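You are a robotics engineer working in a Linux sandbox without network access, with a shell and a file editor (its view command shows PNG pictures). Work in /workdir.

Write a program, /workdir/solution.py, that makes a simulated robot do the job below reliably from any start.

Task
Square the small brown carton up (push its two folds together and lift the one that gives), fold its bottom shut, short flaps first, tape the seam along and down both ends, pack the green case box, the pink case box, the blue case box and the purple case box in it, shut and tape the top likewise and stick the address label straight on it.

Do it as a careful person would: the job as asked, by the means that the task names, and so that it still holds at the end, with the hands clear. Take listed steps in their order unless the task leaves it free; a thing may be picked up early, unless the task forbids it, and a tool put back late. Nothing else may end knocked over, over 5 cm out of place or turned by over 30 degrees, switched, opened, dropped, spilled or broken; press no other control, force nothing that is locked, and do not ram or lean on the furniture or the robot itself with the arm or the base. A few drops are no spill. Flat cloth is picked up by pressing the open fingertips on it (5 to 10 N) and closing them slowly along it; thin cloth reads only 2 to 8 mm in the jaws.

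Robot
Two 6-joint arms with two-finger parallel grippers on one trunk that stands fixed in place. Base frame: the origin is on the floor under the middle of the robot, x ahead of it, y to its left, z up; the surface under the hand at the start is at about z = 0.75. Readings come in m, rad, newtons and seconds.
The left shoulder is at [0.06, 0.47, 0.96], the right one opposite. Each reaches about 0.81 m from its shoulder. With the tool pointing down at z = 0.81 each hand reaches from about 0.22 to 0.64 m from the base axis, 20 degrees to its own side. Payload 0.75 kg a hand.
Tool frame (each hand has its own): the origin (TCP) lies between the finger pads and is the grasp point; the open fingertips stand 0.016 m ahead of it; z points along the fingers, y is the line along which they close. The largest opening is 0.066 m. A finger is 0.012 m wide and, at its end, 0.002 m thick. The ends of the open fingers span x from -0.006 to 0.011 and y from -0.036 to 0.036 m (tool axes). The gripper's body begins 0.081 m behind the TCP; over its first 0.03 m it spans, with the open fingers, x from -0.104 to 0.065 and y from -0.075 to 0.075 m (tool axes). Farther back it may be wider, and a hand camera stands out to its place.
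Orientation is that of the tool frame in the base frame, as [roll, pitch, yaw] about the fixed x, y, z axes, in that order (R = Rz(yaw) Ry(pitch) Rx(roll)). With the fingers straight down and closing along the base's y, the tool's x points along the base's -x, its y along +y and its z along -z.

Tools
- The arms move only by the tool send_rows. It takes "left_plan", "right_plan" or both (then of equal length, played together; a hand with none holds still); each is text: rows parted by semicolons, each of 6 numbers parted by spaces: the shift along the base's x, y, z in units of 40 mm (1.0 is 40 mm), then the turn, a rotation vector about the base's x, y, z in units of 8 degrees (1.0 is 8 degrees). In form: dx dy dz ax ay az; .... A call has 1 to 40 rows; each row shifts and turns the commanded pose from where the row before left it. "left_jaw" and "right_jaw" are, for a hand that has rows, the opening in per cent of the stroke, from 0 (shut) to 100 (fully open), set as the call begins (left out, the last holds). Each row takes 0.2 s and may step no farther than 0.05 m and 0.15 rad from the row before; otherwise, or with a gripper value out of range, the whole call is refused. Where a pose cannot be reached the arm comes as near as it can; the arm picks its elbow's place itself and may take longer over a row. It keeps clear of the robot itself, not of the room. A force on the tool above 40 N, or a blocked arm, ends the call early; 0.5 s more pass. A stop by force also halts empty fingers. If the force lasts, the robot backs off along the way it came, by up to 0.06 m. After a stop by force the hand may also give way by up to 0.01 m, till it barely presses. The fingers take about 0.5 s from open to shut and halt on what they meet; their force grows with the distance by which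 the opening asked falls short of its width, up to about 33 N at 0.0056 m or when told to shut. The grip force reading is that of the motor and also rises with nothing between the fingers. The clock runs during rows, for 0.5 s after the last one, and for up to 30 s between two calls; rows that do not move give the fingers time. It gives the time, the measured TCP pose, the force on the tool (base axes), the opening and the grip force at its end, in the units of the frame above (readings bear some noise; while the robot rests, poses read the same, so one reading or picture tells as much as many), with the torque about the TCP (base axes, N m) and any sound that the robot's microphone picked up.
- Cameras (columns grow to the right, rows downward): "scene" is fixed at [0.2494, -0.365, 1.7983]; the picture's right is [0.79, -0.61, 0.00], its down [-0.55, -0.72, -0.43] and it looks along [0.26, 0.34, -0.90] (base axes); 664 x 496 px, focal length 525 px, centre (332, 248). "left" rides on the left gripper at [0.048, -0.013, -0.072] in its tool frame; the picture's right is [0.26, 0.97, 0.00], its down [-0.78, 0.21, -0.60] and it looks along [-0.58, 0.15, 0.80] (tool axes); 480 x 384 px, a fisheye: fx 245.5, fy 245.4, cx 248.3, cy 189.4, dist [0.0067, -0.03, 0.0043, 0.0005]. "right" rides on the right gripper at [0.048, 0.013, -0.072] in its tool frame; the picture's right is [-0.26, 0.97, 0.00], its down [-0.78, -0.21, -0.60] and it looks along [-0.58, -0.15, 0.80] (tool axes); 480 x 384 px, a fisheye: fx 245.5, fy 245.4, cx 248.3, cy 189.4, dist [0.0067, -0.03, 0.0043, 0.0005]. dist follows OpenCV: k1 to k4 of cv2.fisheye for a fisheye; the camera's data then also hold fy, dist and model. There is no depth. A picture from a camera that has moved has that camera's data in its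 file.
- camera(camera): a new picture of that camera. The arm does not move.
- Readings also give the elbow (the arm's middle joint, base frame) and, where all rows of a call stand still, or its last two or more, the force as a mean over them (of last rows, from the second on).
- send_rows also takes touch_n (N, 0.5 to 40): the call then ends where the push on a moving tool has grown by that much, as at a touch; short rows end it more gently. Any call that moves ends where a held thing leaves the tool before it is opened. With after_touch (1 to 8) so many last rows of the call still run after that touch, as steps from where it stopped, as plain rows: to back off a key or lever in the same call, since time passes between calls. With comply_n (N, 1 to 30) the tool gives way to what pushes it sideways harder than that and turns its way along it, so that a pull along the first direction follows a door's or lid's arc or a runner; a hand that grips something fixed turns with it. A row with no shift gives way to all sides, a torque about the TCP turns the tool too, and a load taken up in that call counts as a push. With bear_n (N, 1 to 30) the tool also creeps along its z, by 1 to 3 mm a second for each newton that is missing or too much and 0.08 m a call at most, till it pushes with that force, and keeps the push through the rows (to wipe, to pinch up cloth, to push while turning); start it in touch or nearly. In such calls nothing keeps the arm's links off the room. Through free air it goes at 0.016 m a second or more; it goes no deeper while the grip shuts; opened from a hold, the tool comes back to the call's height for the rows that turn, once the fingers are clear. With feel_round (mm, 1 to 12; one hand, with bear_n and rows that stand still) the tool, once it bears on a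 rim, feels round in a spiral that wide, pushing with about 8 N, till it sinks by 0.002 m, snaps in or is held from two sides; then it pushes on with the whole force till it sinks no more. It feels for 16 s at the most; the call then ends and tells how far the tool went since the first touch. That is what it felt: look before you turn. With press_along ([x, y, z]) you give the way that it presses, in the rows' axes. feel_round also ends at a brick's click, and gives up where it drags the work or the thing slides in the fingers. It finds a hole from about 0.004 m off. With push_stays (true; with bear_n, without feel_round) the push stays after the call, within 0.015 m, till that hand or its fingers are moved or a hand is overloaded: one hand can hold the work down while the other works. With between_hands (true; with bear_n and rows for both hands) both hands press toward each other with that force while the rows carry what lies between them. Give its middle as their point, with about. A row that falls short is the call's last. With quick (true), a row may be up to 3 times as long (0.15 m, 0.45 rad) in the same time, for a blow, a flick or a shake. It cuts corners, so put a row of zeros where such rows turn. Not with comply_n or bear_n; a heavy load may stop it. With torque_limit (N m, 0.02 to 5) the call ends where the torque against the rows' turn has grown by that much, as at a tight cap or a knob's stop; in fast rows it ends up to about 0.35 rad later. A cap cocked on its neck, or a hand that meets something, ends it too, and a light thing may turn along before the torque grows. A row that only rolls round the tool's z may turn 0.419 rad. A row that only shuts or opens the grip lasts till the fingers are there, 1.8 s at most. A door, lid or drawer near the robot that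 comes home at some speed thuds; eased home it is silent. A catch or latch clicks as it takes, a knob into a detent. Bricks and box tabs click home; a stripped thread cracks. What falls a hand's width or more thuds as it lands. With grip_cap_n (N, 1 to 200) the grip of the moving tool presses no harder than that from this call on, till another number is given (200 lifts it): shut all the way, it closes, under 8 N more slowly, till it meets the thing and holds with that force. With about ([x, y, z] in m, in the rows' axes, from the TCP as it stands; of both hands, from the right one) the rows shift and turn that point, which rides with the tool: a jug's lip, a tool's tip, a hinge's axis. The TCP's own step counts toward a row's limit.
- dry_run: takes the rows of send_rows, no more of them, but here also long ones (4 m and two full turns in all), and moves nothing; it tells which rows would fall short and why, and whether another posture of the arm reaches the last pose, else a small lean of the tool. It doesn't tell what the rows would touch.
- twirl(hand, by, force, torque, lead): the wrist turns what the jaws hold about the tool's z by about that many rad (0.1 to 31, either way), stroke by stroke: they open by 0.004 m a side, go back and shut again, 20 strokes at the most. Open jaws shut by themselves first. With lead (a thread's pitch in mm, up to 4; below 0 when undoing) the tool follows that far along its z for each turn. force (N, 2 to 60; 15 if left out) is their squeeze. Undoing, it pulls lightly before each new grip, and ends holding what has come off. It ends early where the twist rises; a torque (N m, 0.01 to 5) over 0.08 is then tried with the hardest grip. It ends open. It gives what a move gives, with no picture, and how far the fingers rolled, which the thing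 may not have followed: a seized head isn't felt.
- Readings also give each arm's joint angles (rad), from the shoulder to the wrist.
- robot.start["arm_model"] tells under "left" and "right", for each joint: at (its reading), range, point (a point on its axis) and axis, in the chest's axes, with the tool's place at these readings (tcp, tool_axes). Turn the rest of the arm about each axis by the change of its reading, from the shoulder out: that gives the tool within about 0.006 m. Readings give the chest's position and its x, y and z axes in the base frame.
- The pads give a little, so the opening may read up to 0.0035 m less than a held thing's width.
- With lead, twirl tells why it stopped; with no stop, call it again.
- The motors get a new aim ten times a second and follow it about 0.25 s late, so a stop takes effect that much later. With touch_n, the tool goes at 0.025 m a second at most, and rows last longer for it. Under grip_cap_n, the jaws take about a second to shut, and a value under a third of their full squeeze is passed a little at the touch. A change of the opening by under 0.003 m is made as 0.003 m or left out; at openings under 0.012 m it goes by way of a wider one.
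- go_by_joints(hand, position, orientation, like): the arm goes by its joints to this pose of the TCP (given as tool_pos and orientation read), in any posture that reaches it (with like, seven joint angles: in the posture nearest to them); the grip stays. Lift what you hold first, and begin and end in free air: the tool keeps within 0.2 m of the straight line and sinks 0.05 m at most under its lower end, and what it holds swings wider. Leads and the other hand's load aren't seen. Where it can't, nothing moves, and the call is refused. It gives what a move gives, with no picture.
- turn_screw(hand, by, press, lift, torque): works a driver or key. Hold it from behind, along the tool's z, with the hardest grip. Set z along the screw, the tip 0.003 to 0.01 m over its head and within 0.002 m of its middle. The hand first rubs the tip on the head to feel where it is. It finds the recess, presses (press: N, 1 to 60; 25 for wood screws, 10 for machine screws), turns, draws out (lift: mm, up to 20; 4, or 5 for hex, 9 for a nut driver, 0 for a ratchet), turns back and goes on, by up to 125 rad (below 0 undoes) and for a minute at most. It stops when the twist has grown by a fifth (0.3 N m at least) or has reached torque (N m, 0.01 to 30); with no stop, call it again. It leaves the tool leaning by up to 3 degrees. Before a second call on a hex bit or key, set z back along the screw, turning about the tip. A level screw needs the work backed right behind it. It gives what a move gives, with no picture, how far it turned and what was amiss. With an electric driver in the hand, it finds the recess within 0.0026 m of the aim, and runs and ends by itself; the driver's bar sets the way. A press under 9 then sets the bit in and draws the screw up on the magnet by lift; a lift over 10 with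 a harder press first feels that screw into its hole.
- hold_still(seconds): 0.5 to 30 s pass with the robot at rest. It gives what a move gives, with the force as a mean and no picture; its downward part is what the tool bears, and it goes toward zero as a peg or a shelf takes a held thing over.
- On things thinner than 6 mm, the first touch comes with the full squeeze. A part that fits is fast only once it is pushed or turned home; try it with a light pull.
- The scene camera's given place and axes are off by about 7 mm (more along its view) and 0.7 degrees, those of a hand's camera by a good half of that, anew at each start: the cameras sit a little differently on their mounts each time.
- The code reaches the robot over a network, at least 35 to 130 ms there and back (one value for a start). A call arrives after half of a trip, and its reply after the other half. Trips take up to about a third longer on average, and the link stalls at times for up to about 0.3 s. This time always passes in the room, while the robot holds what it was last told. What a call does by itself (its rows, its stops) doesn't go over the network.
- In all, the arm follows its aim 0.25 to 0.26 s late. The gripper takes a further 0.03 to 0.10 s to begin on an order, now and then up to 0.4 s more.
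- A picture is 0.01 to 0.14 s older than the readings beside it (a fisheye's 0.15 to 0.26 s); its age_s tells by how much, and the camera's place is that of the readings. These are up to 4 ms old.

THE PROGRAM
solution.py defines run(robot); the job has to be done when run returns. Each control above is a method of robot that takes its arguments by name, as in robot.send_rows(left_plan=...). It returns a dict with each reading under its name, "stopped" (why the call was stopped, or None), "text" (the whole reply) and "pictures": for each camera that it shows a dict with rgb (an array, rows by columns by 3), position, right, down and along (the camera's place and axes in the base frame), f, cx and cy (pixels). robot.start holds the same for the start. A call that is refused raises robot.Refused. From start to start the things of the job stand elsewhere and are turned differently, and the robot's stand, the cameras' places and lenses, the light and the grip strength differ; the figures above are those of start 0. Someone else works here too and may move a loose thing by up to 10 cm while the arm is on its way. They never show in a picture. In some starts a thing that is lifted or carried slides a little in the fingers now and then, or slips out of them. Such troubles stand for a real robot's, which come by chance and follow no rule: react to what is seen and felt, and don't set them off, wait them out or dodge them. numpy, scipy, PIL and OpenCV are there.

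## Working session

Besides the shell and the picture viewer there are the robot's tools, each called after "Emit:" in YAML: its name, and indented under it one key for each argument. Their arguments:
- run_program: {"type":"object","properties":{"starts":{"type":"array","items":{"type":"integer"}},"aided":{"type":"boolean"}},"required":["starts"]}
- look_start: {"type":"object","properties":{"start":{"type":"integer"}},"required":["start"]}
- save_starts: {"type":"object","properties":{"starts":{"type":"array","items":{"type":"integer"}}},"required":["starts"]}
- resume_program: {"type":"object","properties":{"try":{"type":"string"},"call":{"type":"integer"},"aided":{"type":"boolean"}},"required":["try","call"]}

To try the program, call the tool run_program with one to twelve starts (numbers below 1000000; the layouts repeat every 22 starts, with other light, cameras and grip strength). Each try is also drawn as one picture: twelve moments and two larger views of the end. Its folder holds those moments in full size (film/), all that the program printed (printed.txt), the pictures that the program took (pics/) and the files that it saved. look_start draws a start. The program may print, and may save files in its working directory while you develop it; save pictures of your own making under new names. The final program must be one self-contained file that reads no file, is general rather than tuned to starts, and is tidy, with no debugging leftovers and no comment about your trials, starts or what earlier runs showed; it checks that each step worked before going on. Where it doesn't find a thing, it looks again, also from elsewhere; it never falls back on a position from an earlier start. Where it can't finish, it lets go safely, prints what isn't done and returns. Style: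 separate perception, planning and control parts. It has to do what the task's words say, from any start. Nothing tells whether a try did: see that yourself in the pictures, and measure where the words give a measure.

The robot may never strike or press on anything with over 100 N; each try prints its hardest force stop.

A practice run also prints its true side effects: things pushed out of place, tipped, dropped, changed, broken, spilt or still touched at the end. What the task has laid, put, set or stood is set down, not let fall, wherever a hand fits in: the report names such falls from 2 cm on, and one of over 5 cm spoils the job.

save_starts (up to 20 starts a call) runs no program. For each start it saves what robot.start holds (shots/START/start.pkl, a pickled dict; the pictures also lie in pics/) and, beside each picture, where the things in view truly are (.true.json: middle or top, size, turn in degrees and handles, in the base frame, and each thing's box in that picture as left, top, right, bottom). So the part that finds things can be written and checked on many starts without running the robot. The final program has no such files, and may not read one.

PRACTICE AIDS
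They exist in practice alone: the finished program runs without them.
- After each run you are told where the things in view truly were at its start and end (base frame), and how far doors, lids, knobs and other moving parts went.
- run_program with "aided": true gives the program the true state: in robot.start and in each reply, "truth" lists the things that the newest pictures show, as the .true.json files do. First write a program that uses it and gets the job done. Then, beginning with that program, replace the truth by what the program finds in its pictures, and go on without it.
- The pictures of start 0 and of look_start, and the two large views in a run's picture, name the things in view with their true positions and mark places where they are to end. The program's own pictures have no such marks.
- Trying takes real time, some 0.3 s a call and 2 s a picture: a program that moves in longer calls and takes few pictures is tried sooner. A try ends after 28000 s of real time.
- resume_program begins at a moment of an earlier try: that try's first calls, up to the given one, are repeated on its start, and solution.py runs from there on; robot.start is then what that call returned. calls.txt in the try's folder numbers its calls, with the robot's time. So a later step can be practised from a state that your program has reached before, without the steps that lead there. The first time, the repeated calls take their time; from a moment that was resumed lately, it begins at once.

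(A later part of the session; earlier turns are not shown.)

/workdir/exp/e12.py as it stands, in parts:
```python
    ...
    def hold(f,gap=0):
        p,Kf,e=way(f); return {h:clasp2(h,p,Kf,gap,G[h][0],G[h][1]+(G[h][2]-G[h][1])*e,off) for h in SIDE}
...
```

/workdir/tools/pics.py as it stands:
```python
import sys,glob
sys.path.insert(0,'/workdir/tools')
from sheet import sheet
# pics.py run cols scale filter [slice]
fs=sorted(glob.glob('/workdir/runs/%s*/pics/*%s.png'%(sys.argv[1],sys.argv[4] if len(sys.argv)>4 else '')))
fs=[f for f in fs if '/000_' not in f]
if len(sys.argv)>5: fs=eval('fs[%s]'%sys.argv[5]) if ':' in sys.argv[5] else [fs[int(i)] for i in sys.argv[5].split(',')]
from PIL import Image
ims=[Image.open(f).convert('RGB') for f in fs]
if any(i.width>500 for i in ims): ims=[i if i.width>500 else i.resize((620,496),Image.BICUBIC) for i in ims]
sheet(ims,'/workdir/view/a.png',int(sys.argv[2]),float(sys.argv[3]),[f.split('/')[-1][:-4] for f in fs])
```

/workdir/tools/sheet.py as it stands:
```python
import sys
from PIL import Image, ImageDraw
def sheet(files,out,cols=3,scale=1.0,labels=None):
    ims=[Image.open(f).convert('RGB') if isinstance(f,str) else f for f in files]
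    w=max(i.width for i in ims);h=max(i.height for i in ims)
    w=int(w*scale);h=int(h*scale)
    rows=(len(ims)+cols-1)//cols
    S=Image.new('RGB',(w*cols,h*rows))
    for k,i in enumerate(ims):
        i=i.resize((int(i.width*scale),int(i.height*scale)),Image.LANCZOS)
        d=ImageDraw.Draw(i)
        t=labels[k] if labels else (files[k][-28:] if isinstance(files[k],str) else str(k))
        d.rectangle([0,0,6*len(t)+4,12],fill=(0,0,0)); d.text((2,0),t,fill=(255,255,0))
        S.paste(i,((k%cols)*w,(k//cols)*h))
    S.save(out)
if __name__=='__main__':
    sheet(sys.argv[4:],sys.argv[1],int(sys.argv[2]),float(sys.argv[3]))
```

```bash
cd /workdir
python3 - <<'EOF'
import json,glob
from PIL import Image
out=[]
for f in glob.glob('runs/0*/pics/*.true.json'):
    if 'scene' in f: continue
    for t in json.load(open(f)).get('things',[]):
        if 'gun' in t['name'] and 'box' in t:
            l,tp,r,bt=t['box']; out.append(((r-l)*(bt-tp),f,t['box']))
print(len(out), sorted(out)[-8:])
print(json.load(open('shots/1/pics/000_scene.true.json'))['things'][-2])
import pickle
for run in ('013_start1','013_start7','009_start1','010_start1','011_start1','012_start1','005_start1','004_start1','003_start1'):
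    print(run,len(glob.glob('runs/%s/pics/*.png'%run)))
EOF
python3 tools/pics.py 010 4 0.9 left
```

```text
0 []
{'name': 'red tape gun', 'centre': [0.499, -0.503, 0.779], 'size': [0.307, 0.125, 0.058], 'yaw': 5.0, 'tilt': 0, 'foot_top_z': [0.75, 0.808], 'handles': [[0.407, -0.528, 0.779]], 'box': [518, 329, 614, 467]}
013_start1 63
013_start7 63
009_start1 19
010_start1 15
011_start1 16
012_start1 3
005_start1 19
004_start1 17
003_start1 12
```

View /workdir/view/a.png

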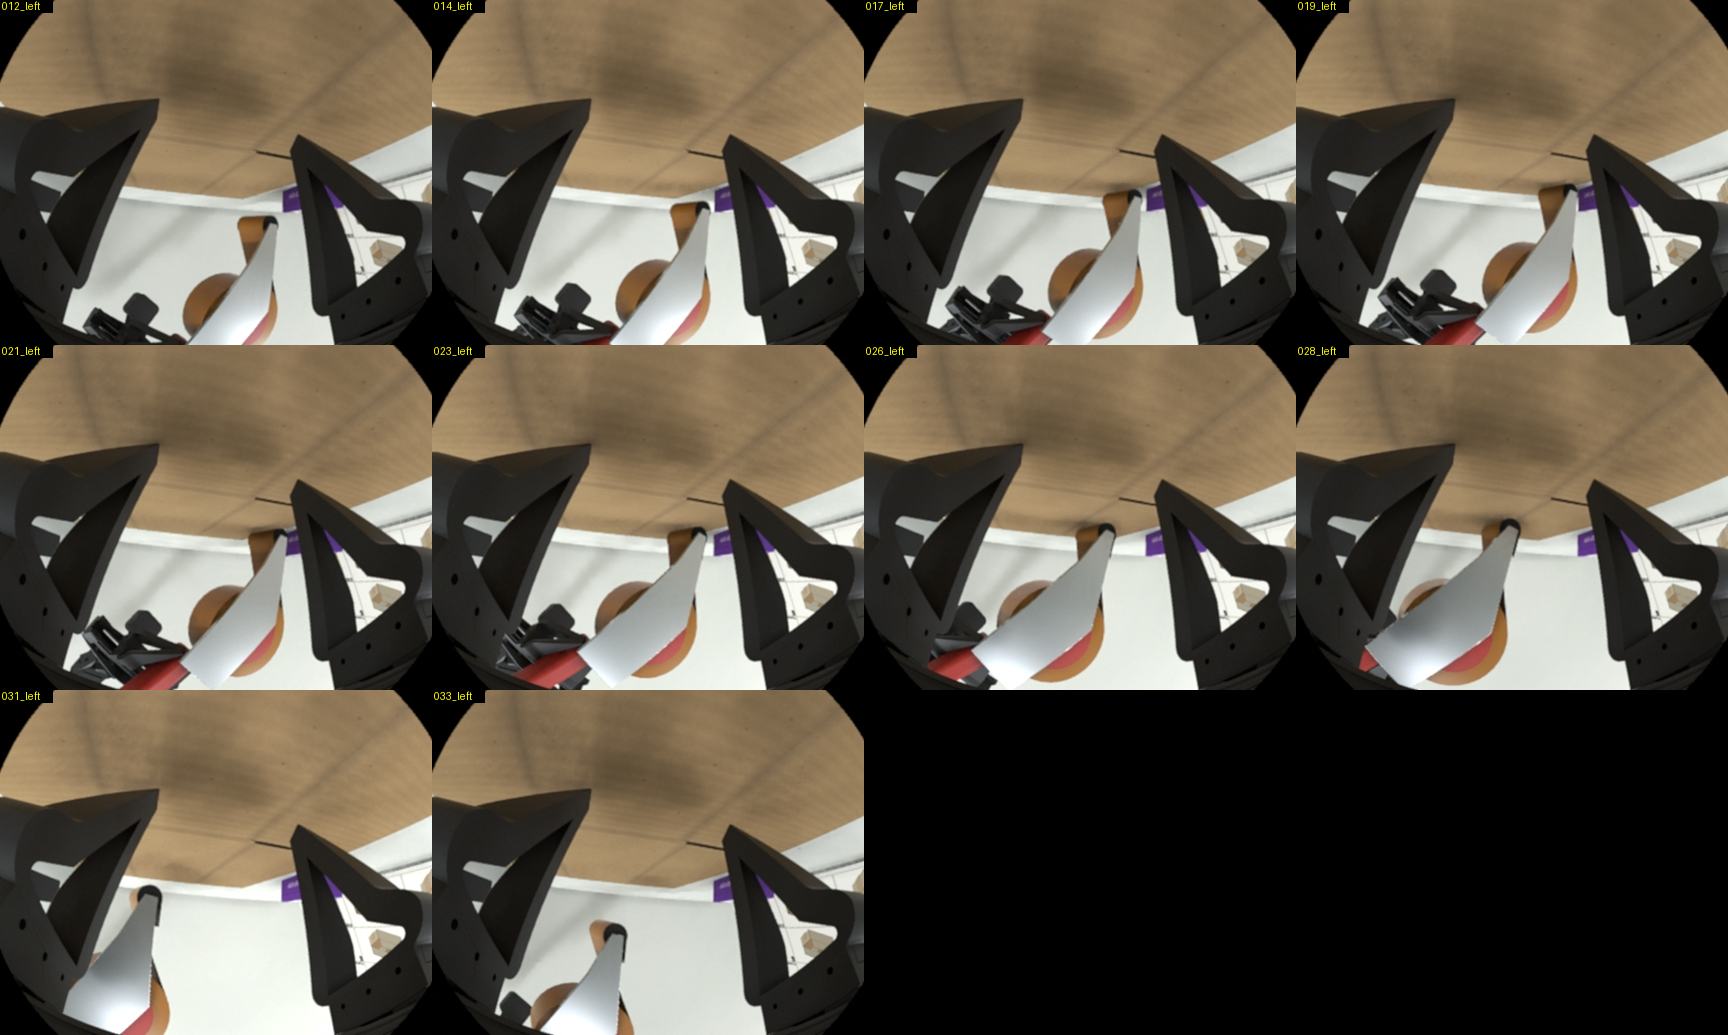

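```bash
cd /workdir && ls exp runs | head -100
```

```text
exp:
cal.py
e1.py
e10.py
e11.py
e12.py
e13.py
e14.py
e15.py
e16.py
e17.py
e18.py
e19.py
e2.py
e20.py
e21.py
e22.py
e23.py
e3.py
e4.py
e5.py
e6.py
e7.py
e8.py
e9.py

runs:
003_start1
004_start1
005_start1
006_start1
007_start1
008_start1
009_start1
010_start1
011_start1
012_start1
013_start1
013_start7
014_start1
015_start1
016_start1
017_start1
018_start1
019_start1
020_start1
021_start1
022_start1
023_start1
024_start1
025_start1
026_start1
027_start1
028_start1
029_start1
030_start1
031_start1
032_start1
033_start1
034_start1
035_start1
036_start1
037_start1
038_start1
```

```bash
cd /workdir && cat src/base.py src/dev.py src/cam.py && cat exp/e22.py
```

```text
import math
import numpy as np
import cv2
from scipy.spatial.transform import Rotation as Rot

def unit(v):
    v=np.asarray(v,float); return v/np.linalg.norm(v)
def rot(axis,a): return Rot.from_rotvec(unit(axis)*a).as_matrix()
def rx(a): c,s=math.cos(a),math.sin(a); return np.array([[1,0,0],[0,c,-s],[0,s,c]])
def ry(a): c,s=math.cos(a),math.sin(a); return np.array([[c,0,s],[0,1,0],[-s,0,c]])
def rz(a): c,s=math.cos(a),math.sin(a); return np.array([[c,-s,0],[s,c,0],[0,0,1]])
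def rotvec(R): return Rot.from_matrix(R).as_rotvec()
def frame(z,y=None,x=None):
    z=unit(z)
    if y is not None:
        y=np.asarray(y,float); y=unit(y-z*(y@z)); x=np.cross(y,z)
    else:
        x=np.asarray(x,float); x=unit(x-z*(x@z)); y=np.cross(z,x)
    return np.column_stack([x,y,z])
D=math.radians
SIDE={'left':1,'right':-1}
LINK_TO_TOOL=np.array([[0,0,1],[0,1,0],[-1,0,0.]])
QMIN=np.array([-3.054,-1.815,0.035,-3.054,-1.832,-3.054]);QMAX=np.array([3.054,1.2217,3.106,3.054,2.199,3.054])
def shoulder(h): return np.array([0.06,0.47*SIDE[h],0.96])
def fk(h,q,full=False):
    s=-SIDE[h]
    R1=rz(s*q[0]); R2=R1@ry(q[1]); e=shoulder(h)+R2@[0.06,0,0.3]
    R3=R2@ry(q[2]-math.pi/2); w=e+R3[:,0]*0.3
    R4=R3@rx(s*q[3]); R5=R4@ry(q[4]); R6=R5@rx(s*q[5]); p=w+R6[:,0]*0.2
    if full:
        return p,R6@LINK_TO_TOOL,[shoulder(h),shoulder(h),e,w,w,w],[s*R1[:,2],R1[:,1],R1[:,1],s*R3[:,0],R4[:,1],s*R5[:,0]]
    return p,R6@LINK_TO_TOOL
def wrap(a): return (a+math.pi)%(2*math.pi)-math.pi
def ik(h,p,R):
    s=-SIDE[h]; w=np.asarray(p)-0.2*R[:,2]-shoulder(h)
    hd=math.atan2(w[1],w[0]); r=math.hypot(w[0],w[1]); d=math.hypot(r,w[2]); a=math.hypot(.06,.3); b=.3
    if d>a+b-1e-6: return []
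    el=math.atan2(w[2],r)+math.acos((a*a+d*d-b*b)/(2*a*d))
    q2=math.pi/2-el-math.atan2(.06,.3)
    q3=math.atan2(a*math.sin(el)-w[2],r-a*math.cos(el))+math.pi/2-q2
    M=(rz(hd)@ry(q2+q3-math.pi/2)).T@R@LINK_TO_TOOL.T
    out=[]
    for g in (1,-1):
        q5=g*math.acos(np.clip(M[0,0],-1,1)); q4=math.atan2(g*M[1,0],-g*M[2,0]); q6=math.atan2(g*M[0,1],g*M[0,2])
        q=np.array([s*hd,q2,q3,s*q4,q5,s*q6])
        if (q>=QMIN).all() and (q<=QMAX).all(): out.append(q)
    return out
import json,pickle
from PIL import Image
np.set_printoptions(precision=4,suppress=True,linewidth=160)
class Bot:
    def __init__(s,robot):
        s.r=robot; s.last=robot.start; s.cmd={h:s.pose(h) for h in SIDE}; s.log=[]; s.n=0; s.truth={}
        s.take(robot.start,'start')
    def take(s,r,tag=''):
        if 'left_tool_pos' in r: s.last=r
        t=r.get('truth')
        if t:
            for x in (t['things'] if isinstance(t,dict) else t): s.truth[x['name']]=x
        s.log.append((tag,{k:v for k,v in r.items()},{h:s.cmd[h] for h in SIDE}))
    def pose(s,h):
        return np.array(s.last[h+'_tool_pos'],float),Rot.from_euler('xyz',s.last[h+'_orientation']).as_matrix()
    def q(s,h): return np.delete(np.array(s.last[h+'_joint angles']),2)
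    def move(s,left=None,right=None,v=0.02,w=0.1,n=None,hold=0,tag='',**kw):
        """left/right: (p,R) or list of them"""
        g={h:([t] if isinstance(t,tuple) else t) for h,t in (('left',left),('right',right)) if t is not None}
        K=max(len(t) for t in g.values()) ; rows={h:[] for h in g}; cur={h:s.cmd[h] for h in g}
        for k in range(K):
            st={}
            for h in g:
                p,R=g[h][min(k,len(g[h])-1)]; p=cur[h][0] if p is None else np.array(p,float); R=cur[h][1] if R is None else R
                st[h]=(p-cur[h][0],rotvec(R@cur[h][1].T)); cur[h]=(p,R)
            m=n or max(1,max(math.ceil(max(np.linalg.norm(a)/v,np.linalg.norm(b)/w)-1e-6) for a,b in st.values()))
            for h in g: rows[h]+=[np.r_[st[h][0]/m/0.04,st[h][1]/m/D(8)]]*m
        for h in g: rows[h]+=[np.zeros(6)]*hold
        N=len(rows[h])
        for i in range(0,N,40):
            a={h+'_plan':'; '.join(' '.join('%.5f'%x for x in r) for r in rows[h][i:i+40]) for h in g}
            r=s.r.send_rows(**a,**kw)
            if r['stopped']: break
        for h in g: s.cmd[h]=cur[h]
        s.take(r,tag)
        if r['stopped']:
            print('  STOP',r['stopped'])
            for h in g: s.cmd[h]=s.pose(h)
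        s.show(tag,list(g))
        return r
    def show(s,tag,hs=SIDE):
        if tag.startswith('_'): return
        o='%-6s #%d t%.0f'%(tag,len(s.log)-1,s.last['time_s'])
        I=lambda v:' '.join('%d'%round(x) for x in v)
        for h in hs:
            p,R=s.pose(h)
            o+=' | %s %s e(%s) r(%s) F(%s) g%.1f'%(h[0].upper(),I(p*1e3),I((p-s.cmd[h][0])*1e3),I(np.degrees(rotvec(R@s.cmd[h][1].T))),I(s.last[h+'_contact_force']),s.last[h+'_finger_gap']*1e3)
        print(o,s.last.get('sound',''))
    def cam(s,c,tag=''):
        r=s.r.camera(camera=c); s.take(r,tag); return r['pictures'][c]
    def save(s): pickle.dump(s.log,open('log.pkl','wb'))
DOWN=frame([0,0,-1],y=[0,1,0])
def at(tip,R,off=(0,0,0.016)): return (np.array(tip,float)-R@np.array(off),R)
def settle(b,tag='settle',**t):
    a={}
    for h,(p,R) in t.items():
        m,Rm=b.pose(h); a[h]=(b.cmd[h][0]+(p-m),R@Rm.T@b.cmd[h][1])
    return b.move(tag=tag,**a)
def tr(b,tag='',cam='scene',only=None):
    r=b.r.camera(camera=cam); b.take(r,tag); out=[]
    for t in r.get('truth',[]):
        n=t['name'].replace('small brown carton','C')
        if n=='C': out.append('C %s y%d t%d'%(t['centre'],t['yaw'],t['tilt']))
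        elif n=='C inside': out.append('in %s y%d'%(t['top'],t['yaw']))
        elif 'now' in t: out.append('%s %d'%(''.join(w[:2] for w in n.split()[1:3]),t['now']))
        elif 'gun' in n: out.append('gun %s y%d t%d'%(t['centre'],t['yaw'],t['tilt']))
    print('  T',tag,'; '.join(o for o in sorted(out) if not o.endswith(' 0') and not o.startswith('bawa') and (only is None or o.startswith(only))))

def shift(b,tag='',left=None,right=None,**kw):
    a={h:(b.cmd[h][0]+np.array(d,float)/1e3,None) for h,d in (('left',left),('right',right)) if d is not None}
    return b.move(tag=tag,**a,**kw)
def resume(b,run,n):
    L=pickle.load(open('/workdir/runs/%s/log.pkl'%run,'rb')); b.cmd=dict(L[n][2])

BETA=D(45)
GF=frame([math.sin(BETA),0,-math.cos(BETA)],y=[0,1,0])
def gunpose(roller,s,al):
    s=unit(s); Z=np.array([0,0,1.]); gx=-(math.cos(D(al))*s+math.sin(D(al))*Z); gz=np.cross(Z,s)
    G=np.column_stack([gx,np.cross(gz,gx),gz])
    return (np.array(roller)+G@[-0.18,0.0335,0],G@GF)
def grabgun(b,c,yaw):
    G=rz(D(yaw)); o=np.array(c)+G@[0.1415,-0.0505,0]
    R=G@frame([math.sin(D(42)),0,-math.cos(D(42))],y=[0,1,0]); p=o+G@[-0.18,0.0335,0.0]
    t=(p-R[:,2]*0.04+[0,0,0.03],R); b.move(right=t,v=0.04,w=0.14,right_jaw=70,tag='_'); settle(b,'_',right=t)
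    t=(p,R); b.move(right=t,v=0.015,tag='_'); settle(b,'_',right=t)
    b.move(right=(None,None),n=4,right_jaw=0,tag='grip')
    shift(b,'_',None,[0,0,200],n=10)
def carton(b,cam='scene',tag=''):
    tr(b,tag,cam); t=b.truth['small brown carton inside']; R=rz(D(t['yaw']+90))
    return np.array(t['top'])+R@[0.045,0,0]-[0,0,0.088],R
def between(a,b,n):
    w=rotvec(b[1]@a[1].T)
    return [(a[0]+(b[0]-a[0])*k/n,Rot.from_rotvec(w*k/n).as_matrix()@a[1]) for k in range(1,n+1)]
def follow(h,q,path):
    out=[]
    for p,R in path:
        S=ik(h,p,R)
        if not S: return None
        n=min(S,key=lambda s:np.abs(s-q).sum())
        if np.abs(n-q).max()>0.45: return None
        q=n; out.append(q)
    return out
def reach(b,tag='_',tol=0.002,v=0.03,w=0.13,jaws={},**t):
    b.move(tag='_',v=v,w=w,**t,**{h+'_jaw':j for h,j in jaws.items()})
    for i in range(3):
        if all(np.linalg.norm(b.pose(h)[0]-t[h][0])<tol for h in t): break
        settle(b,'_',**t)
    b.show(tag,list(t))
def wall(b,cam='scene'):
    r=b.r.camera(camera=cam); b.take(r); T={t['name'][19:]:t for t in r.get('truth',[]) if 'carton' in t['name']}
    th=[T[k]['now'] for k in ('left wall','right wall') if k in T]+[180-T[k]['now'] for k in ('back wall',) if k in T]
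    c=T.get('',{}); i=T.get('inside',{})
    print('   th',th[:1],'C',c.get('centre'),c.get('yaw'),c.get('tilt'),'in',i.get('top'),i.get('yaw'),' '.join('%s%d'%(k[0]+k.split()[1][0],t['now']) for k,t in T.items() if 'flap' in k and abs(t['now'])>2))
    return th[0] if th else None
KJ=np.array([170,200,350,70,300,20.])
def jac(h,q):
    p,R,P,A=fk(h,q,True)
    return np.array([np.r_[np.cross(a,p-o),a] for o,a in zip(P,A)]).T
def pushing(b,h,pose,F):
    q=min(ik(h,*pose),key=lambda s:np.abs(s-b.q(h)).sum())
    return fk(h,q+jac(h,q)[:3].T@np.array(F,float)/KJ)
def tipof(b,h):
    p,R=b.pose(h); return p+R[:,2]*0.016
X,Y,Z=np.eye(3)
def sol(h,pose):
    S=[s for s in ik(h,*pose) if s[4]>0]
    return S[0] if S else None
def margin(h,path):
    Q=[sol(h,p) for p in path]
    if any(q is None for q in Q): return -1
    Q=np.array(Q)
    if len(Q)>1 and np.abs(np.diff(Q,axis=0)).max()>1.2: return -0.5
    return min((Q-QMIN).min(),(QMAX-Q).min(),Q[:,4].min())
def travel(b,tag='_',jaws={},**t):
    Q={}
    for h,ps in t.items():
        Q[h]=[min(ik(h,*b.cmd[h]) or [b.q(h)],key=lambda s:np.abs(s-b.q(h)).sum())]+[sol(h,p) for p in ([ps] if isinstance(ps,tuple) else ps)]
    K=max(len(q) for q in Q.values()); P={h:[] for h in t}
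    for k in range(1,K):
        e={h:(Q[h][min(k-1,len(Q[h])-1)],Q[h][min(k,len(Q[h])-1)]) for h in t}
        n=max(2,max(math.ceil(max(np.abs(c-a).max()/0.12,np.linalg.norm(fk(h,c)[0]-fk(h,a)[0])/0.03)) for h,(a,c) in e.items()))
        for h,(a,c) in e.items(): P[h]+=[fk(h,a+(c-a)*i/n) for i in range(1,n+1)]
    b.move(tag=tag,v=0.045,w=0.145,**P,**{h+'_jaw':j for h,j in jaws.items()})
def box_truth(b,cam='scene'):
    """frame of the squared carton: centre, columns u (to left wall), w (front to back), t (bottom to top)"""
    r=b.r.camera(camera=cam); b.take(r); T={t['name'][19:]:t for t in r.get('truth',[]) if 'carton' in t['name']}
    A=[];B=[]
    for n,t in T.items():
        if n.endswith('wall') or n=='':
            A.append({'':(0,-.087,0),'back wall':(0,.087,0),'left wall':(.122,0,0),'right wall':(-.122,0,0)}[n]); B.append(t['centre'])
        if n.endswith('flap'):
            s,e=n.split()[:2]; e=1 if e=='top' else -1
            A.append({'front':(0,-.087,.0505*e),'back':(0,.087,.0505*e),'left':(.122,0,.047*e),'right':(-.122,0,.047*e)}[s]); B.append(t['pivot'])
    A=np.array(A);B=np.array(B); R=Rot.align_vectors(B-B.mean(0),A-A.mean(0))[0].as_matrix(); c=B.mean(0)-R@A.mean(0)
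    th=[T[k]['now'] for k in ('left wall','right wall') if k in T]+[180-T[k]['now'] for k in ('back wall',) if k in T]
    print('   K',np.round(c*1e3).astype(int),'psi %.0f'%math.degrees(math.atan2(-R[0,0],R[1,0])),'t',np.round(R[:,2],2),'th',th[:1],' '.join('%s%d'%(k[0]+k.split()[1][0],t['now']) for k,t in sorted(T.items()) if 'flap' in k))
    return c,R
def kframe(psi,roll):
    """roll 0: lying on the front wall; 90: bottom up; -90: top up"""
    return rz(D(psi))@ry(D(roll))@np.column_stack([Y,Z,X])
def clasp(h,c,K,gap,sgn,tilt=0,off=(0,0)):
    u=K[:,0]*SIDE[h]; z=-u*math.cos(D(tilt))+K[:,2]*math.sin(D(tilt))
    return at(c+u*(0.1235+gap)+K[:,1]*off[0]+K[:,2]*off[1],frame(z,y=K[:,1]*sgn))
# hand outline in tool axes (for clearance checks)
HULL=np.array([(x,y,z) for x in (-.025,.025) for y in (-.075,.075) for z in (-.07,-.10)]+[(.065,y,z) for y in (-.025,.025) for z in (-.07,-.095)]+[(-.11,y,z) for y in (-.03,.03) for z in (-.10,-.145)]+[(x,y,-.2) for x in (-.03,.03) for y in (-.03,.03)])
def lowest(pose): return (pose[0]+HULL@pose[1].T)[:,2].min()
def chains(h,path):
    """joint paths that follow the poses, each with its margin"""
    out=[]
    for q in ik(h,*path[0]):
        Q=[q]
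        for p in path[1:]:
            S=ik(h,*p)
            if not S: Q=None; break
            n=min(S,key=lambda s:np.abs(s-Q[-1]).sum())
            if np.abs(n-Q[-1]).max()>1.0: Q=None; break
            Q.append(n)
        if Q is not None:
            Q=np.array(Q); out.append((min((Q-QMIN).min(),(QMAX-Q).min(),np.abs(Q[:,4]).min()),Q))
    return sorted(out,key=lambda t:-t[0])
def best(h,path):
    c=chains(h,path); return c[0] if c else (-1,None)
def clasp2(h,c,K,gap,gam,tilt,off=(0,0)):
    u=K[:,0]*SIDE[h]; y=K[:,1]*math.cos(D(gam))+K[:,2]*math.sin(D(gam)); R=frame(-u,y=y)@ry(D(tilt))
    return at(c+u*(0.1235+gap)+K[:,1]*off[0]+K[:,2]*off[1],R,(0.004*np.sign(tilt)*0,0,0.016))
def goq(b,h,q,tag='_'):
    p,R=fk(h,q)
    r=b.r.go_by_joints(hand=h,position=list(map(float,p)),orientation=list(map(float,Rot.from_matrix(R).as_euler('xyz'))),like=list(map(float,np.insert(q,2,0))))
    b.cmd[h]=(p,R); b.take(r,tag)
    if r['stopped']: print('  STOP',r['stopped']); b.cmd[h]=b.pose(h)
    b.show(tag,[h])
def travelq(b,tag='_',jaws={},**t):
    Q={h:[min(ik(h,*b.cmd[h]) or [b.q(h)],key=lambda s:np.abs(s-b.q(h)).sum())]+(list(q) if isinstance(q,list) else [q]) for h,q in t.items()}
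    K=max(len(q) for q in Q.values()); P={h:[] for h in t}
    for k in range(1,K):
        e={h:(Q[h][min(k-1,len(Q[h])-1)],Q[h][min(k,len(Q[h])-1)]) for h in t}
        n=max(2,max(math.ceil(max(np.abs(c-a).max()/0.12,np.linalg.norm(fk(h,c)[0]-fk(h,a)[0])/0.03)) for h,(a,c) in e.items()))
        for h,(a,c) in e.items(): P[h]+=[fk(h,a+(c-a)*i/n) for i in range(1,n+1)]
    b.move(tag=tag,v=0.045,w=0.145,**P,**{h+'_jaw':j for h,j in jaws.items()})
def stand_frame(b,cam='scene'):
    c,K=box_truth(b,cam); s=unit([K[0,0],K[1,0],0]); return c,s,np.cross(Z,s)
def choose(h,make,opts):
    r=[(best(h,make(o)),o) for o in opts]; (m,Q),o=max(r,key=lambda t:t[0][0]); return m,Q,o
def low(hd,tip,pit,rho=0,sg=-1,half=0.0):
    """hand that points along the level direction hd, pitched down; rho rolls the line from the lower to the upper tip up from hd x Z"""
    z=hd*math.cos(D(pit))-Z*math.sin(D(pit)); up=Z*math.cos(D(pit))+hd*math.sin(D(pit))
    y=np.cross(hd,Z)*math.cos(D(rho))+up*math.sin(D(rho))
    return at(tip,frame(z,y=sg*y),(0,-sg*half,.016))
def near(h,pose,q): return min(ik(h,*pose),key=lambda s:np.abs(s-q).sum())
def servo(b,tag='_',gain=0.8,cap=0.045,off=None,again=0,**paths):
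    """follows waypoints; what the arm falls short is added to the next command"""
    kw={k:paths.pop(k) for k in list(paths) if k not in SIDE}
    paths={h:([p] if isinstance(p,tuple) else p) for h,p in paths.items()}
    off=off if off is not None else {}
    K=max(len(p) for p in paths.values())
    for k in range(K+again):
        T={h:p[min(k,len(p)-1)] for h,p in paths.items()}; a={}
        for h,(p,R) in T.items():
            o,w=off.get(h,(np.zeros(3),np.zeros(3))); a[h]=(p+o,Rot.from_rotvec(w).as_matrix()@R)
        r=b.move(tag='_',**a,**kw)
        if r['stopped']: return off
        for h,(p,R) in T.items():
            o,w=off.get(h,(np.zeros(3),np.zeros(3))); m,Rm=b.pose(h); o=o+gain*(p-m); w=w+gain*rotvec(R@Rm.T)
            off[h]=(o*min(1,cap/np.linalg.norm(o)),w*min(1,0.2/np.linalg.norm(w)))
    if not tag.startswith('_'):
        I=lambda v:' '.join('%d'%round(x) for x in v)
        print('%-6s #%d t%.0f'%(tag,len(b.log)-1,b.last['time_s']),*('| %s err(%s) off(%s) F(%s) g%.0f'%(h[0].upper(),I((b.pose(h)[0]-T[h][0])*1e3),I(off[h][0]*1e3),I(b.last[h+'_contact_force']),b.last[h+'_finger_gap']*1e3) for h in T))
    return off
class View:
    """A picture with its lens and its pose (R: camera axes as columns, t: place)."""
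    def __init__(self,pic):
        self.rgb=np.asarray(pic['rgb']); self.t=np.array(pic['position'],float)
        u,_,vt=np.linalg.svd(np.column_stack([pic['right'],pic['down'],pic['along']])); self.R=u@vt
        self.f=np.array([pic['f'],pic.get('fy',pic['f'])]); self.c=np.array([pic['cx'],pic['cy']])-0.5
        self.k=np.array(pic['dist'],float) if pic.get('model')=='fisheye' else None
    def pixel(self,Pc):
        Pc=np.asarray(Pc,float)
        if self.k is None: return Pc[...,:2]/np.maximum(Pc[...,2:],1e-6)*self.f+self.c
        r=np.maximum(np.hypot(Pc[...,0],Pc[...,1]),1e-9); th=np.minimum(np.arctan2(r,Pc[...,2]),1.7); t2=th*th; k=self.k
        d=th*(1+t2*(k[0]+t2*(k[1]+t2*(k[2]+t2*k[3]))))
        return Pc[...,:2]*(d/r)[...,None]*self.f+self.c
    def project(self,P): return self.pixel((np.asarray(P,float)-self.t)@self.R)
    def ray(self,uv):
        m=(np.asarray(uv,float)-self.c)/self.f
        if self.k is None: d=np.concatenate([m,np.ones_like(m[...,:1])],-1)
        else:
            r=np.maximum(np.hypot(m[...,0],m[...,1]),1e-9); th=r.copy(); k=self.k
            for _ in range(12):
                t2=th*th; th=np.minimum(r/(1+t2*(k[0]+t2*(k[1]+t2*(k[2]+t2*k[3])))),1.7)
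            d=np.concatenate([m*(np.sin(th)/r)[...,None],np.cos(th)[...,None]],-1)
        d=d@self.R.T
        return d/np.linalg.norm(d,axis=-1,keepdims=True)
    def on_level(self,uv,z):
        d=self.ray(uv); return self.t+d*((z-self.t[2])/d[...,2])[...,None]
def run(robot):
    b=Bot(robot); resume(b,'033_start1',14)
    c=np.array([0.456,-0.128,0.886]); s=rz(D(31))@Y; n=np.cross(Z,s)
    def fork(h,a,r,z,p,rho,g,outer=False):
        e=s*SIDE[h]; m=-n*SIDE[h]; tip=c+e*a/1e3+m*(0.085-r/1e3)+Z*(0.0505+z/1e3)
        return low(rz(D(-6*(h=='left')))@-e,tip,p,180-rho,1,(g/2e3+0.001)*(-1 if outer else 1))
    def seq(*A,F=0): return {h:[pushing(b,h,fork(h,*a),[0,0,-F]) for a in A] for h in SIDE}
    def jaws(g): return {h+'_jaw':g/.66 for h in SIDE}
    for g in (34,28,22): b.move(tag='g%d'%g,n=3,grip_cap_n=200,**jaws(g),**seq((92,46,-5,30,100,max(g,28)),F=15))
    box_truth(b); b.take(b.r.hold_still(seconds=20))
    for g in (44,56,66): b.move(tag='_',n=2,**jaws(g),**seq((92,46,-5,30,100,g),F=15))
    b.move(tag='r45',w=0.1,**seq(*[(92,r,-5,30,q,66) for q,r in ((90,45),(75,44),(60,43),(45,43))],F=15))
    o=servo(b,'lift',again=1,**seq((92,48,14,30,45,66)))
    servo(b,'out',off=o,**seq((120,48,16,30,45,66),(170,48,25,30,40,66)))
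    c,s,n=stand_frame(b)
    P=lambda a,nn,z: c+s*a/1e3+n*nn/1e3+Z*(0.0505+z/1e3)
    flat=lambda a,z,p=14: low(rz(D(-10))@-s,P(a,6,z+6),p,180,1,0)
    b.move(tag='_',left_jaw=90,left=[flat(175,60,25),flat(160,100)],right=[(b.cmd['right'][0]+Z*0.05,None)])
    o=servo(b,'over',again=1,left=flat(64,80))
    for g,z in ((60,50),(46,36),(34,20),(26,0),(26,-20)):
        b.move(tag='g%d'%g,n=3,left_jaw=g/.66,left=flat(64,z,15)); box_truth(b)
    b.move(tag='press',n=3,left_jaw=36/.66,left=pushing(b,'left',flat(64,3,19),[0,0,-20])); c,s,n=stand_frame(b)
    G=rz(D(5)); R=G@frame([math.sin(D(42)),0,-math.cos(D(42))],y=[0,1,0]); p=np.array([0.499,-0.503,0.779])+G@[-0.0385,-0.017,0]
    goq(b,'right',[q for q in ik('right',p+[0,0,0.15],R) if abs(q[5])<2][0],'togun')
    grabgun(b,[0.499,-0.503,0.779],5); tr(b,only='gun'); print(b.last['right_finger_force'])
    gp=lambda a,z,al: gunpose(P(a,0,z+3.5),s,al)
    shift(b,'_',None,[0,0,120],n=5)
    q1=[q for q in ik('right',*gp(-200,50,66)) if q[4]<0][0]
    travelq(b,'toA',right=[np.r_[D(-10),q1[1:]],q1]); tr(b,only='gun')
    servo(b,'pre',again=1,right=gp(-165,-45,76)); tr(b,only='gun')
    p,R=b.pose('right'); print('model centre',p+R@GF.T@np.array([0.0385,0.017,0]),np.degrees(b.q('right')).round())
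    b.save()
```

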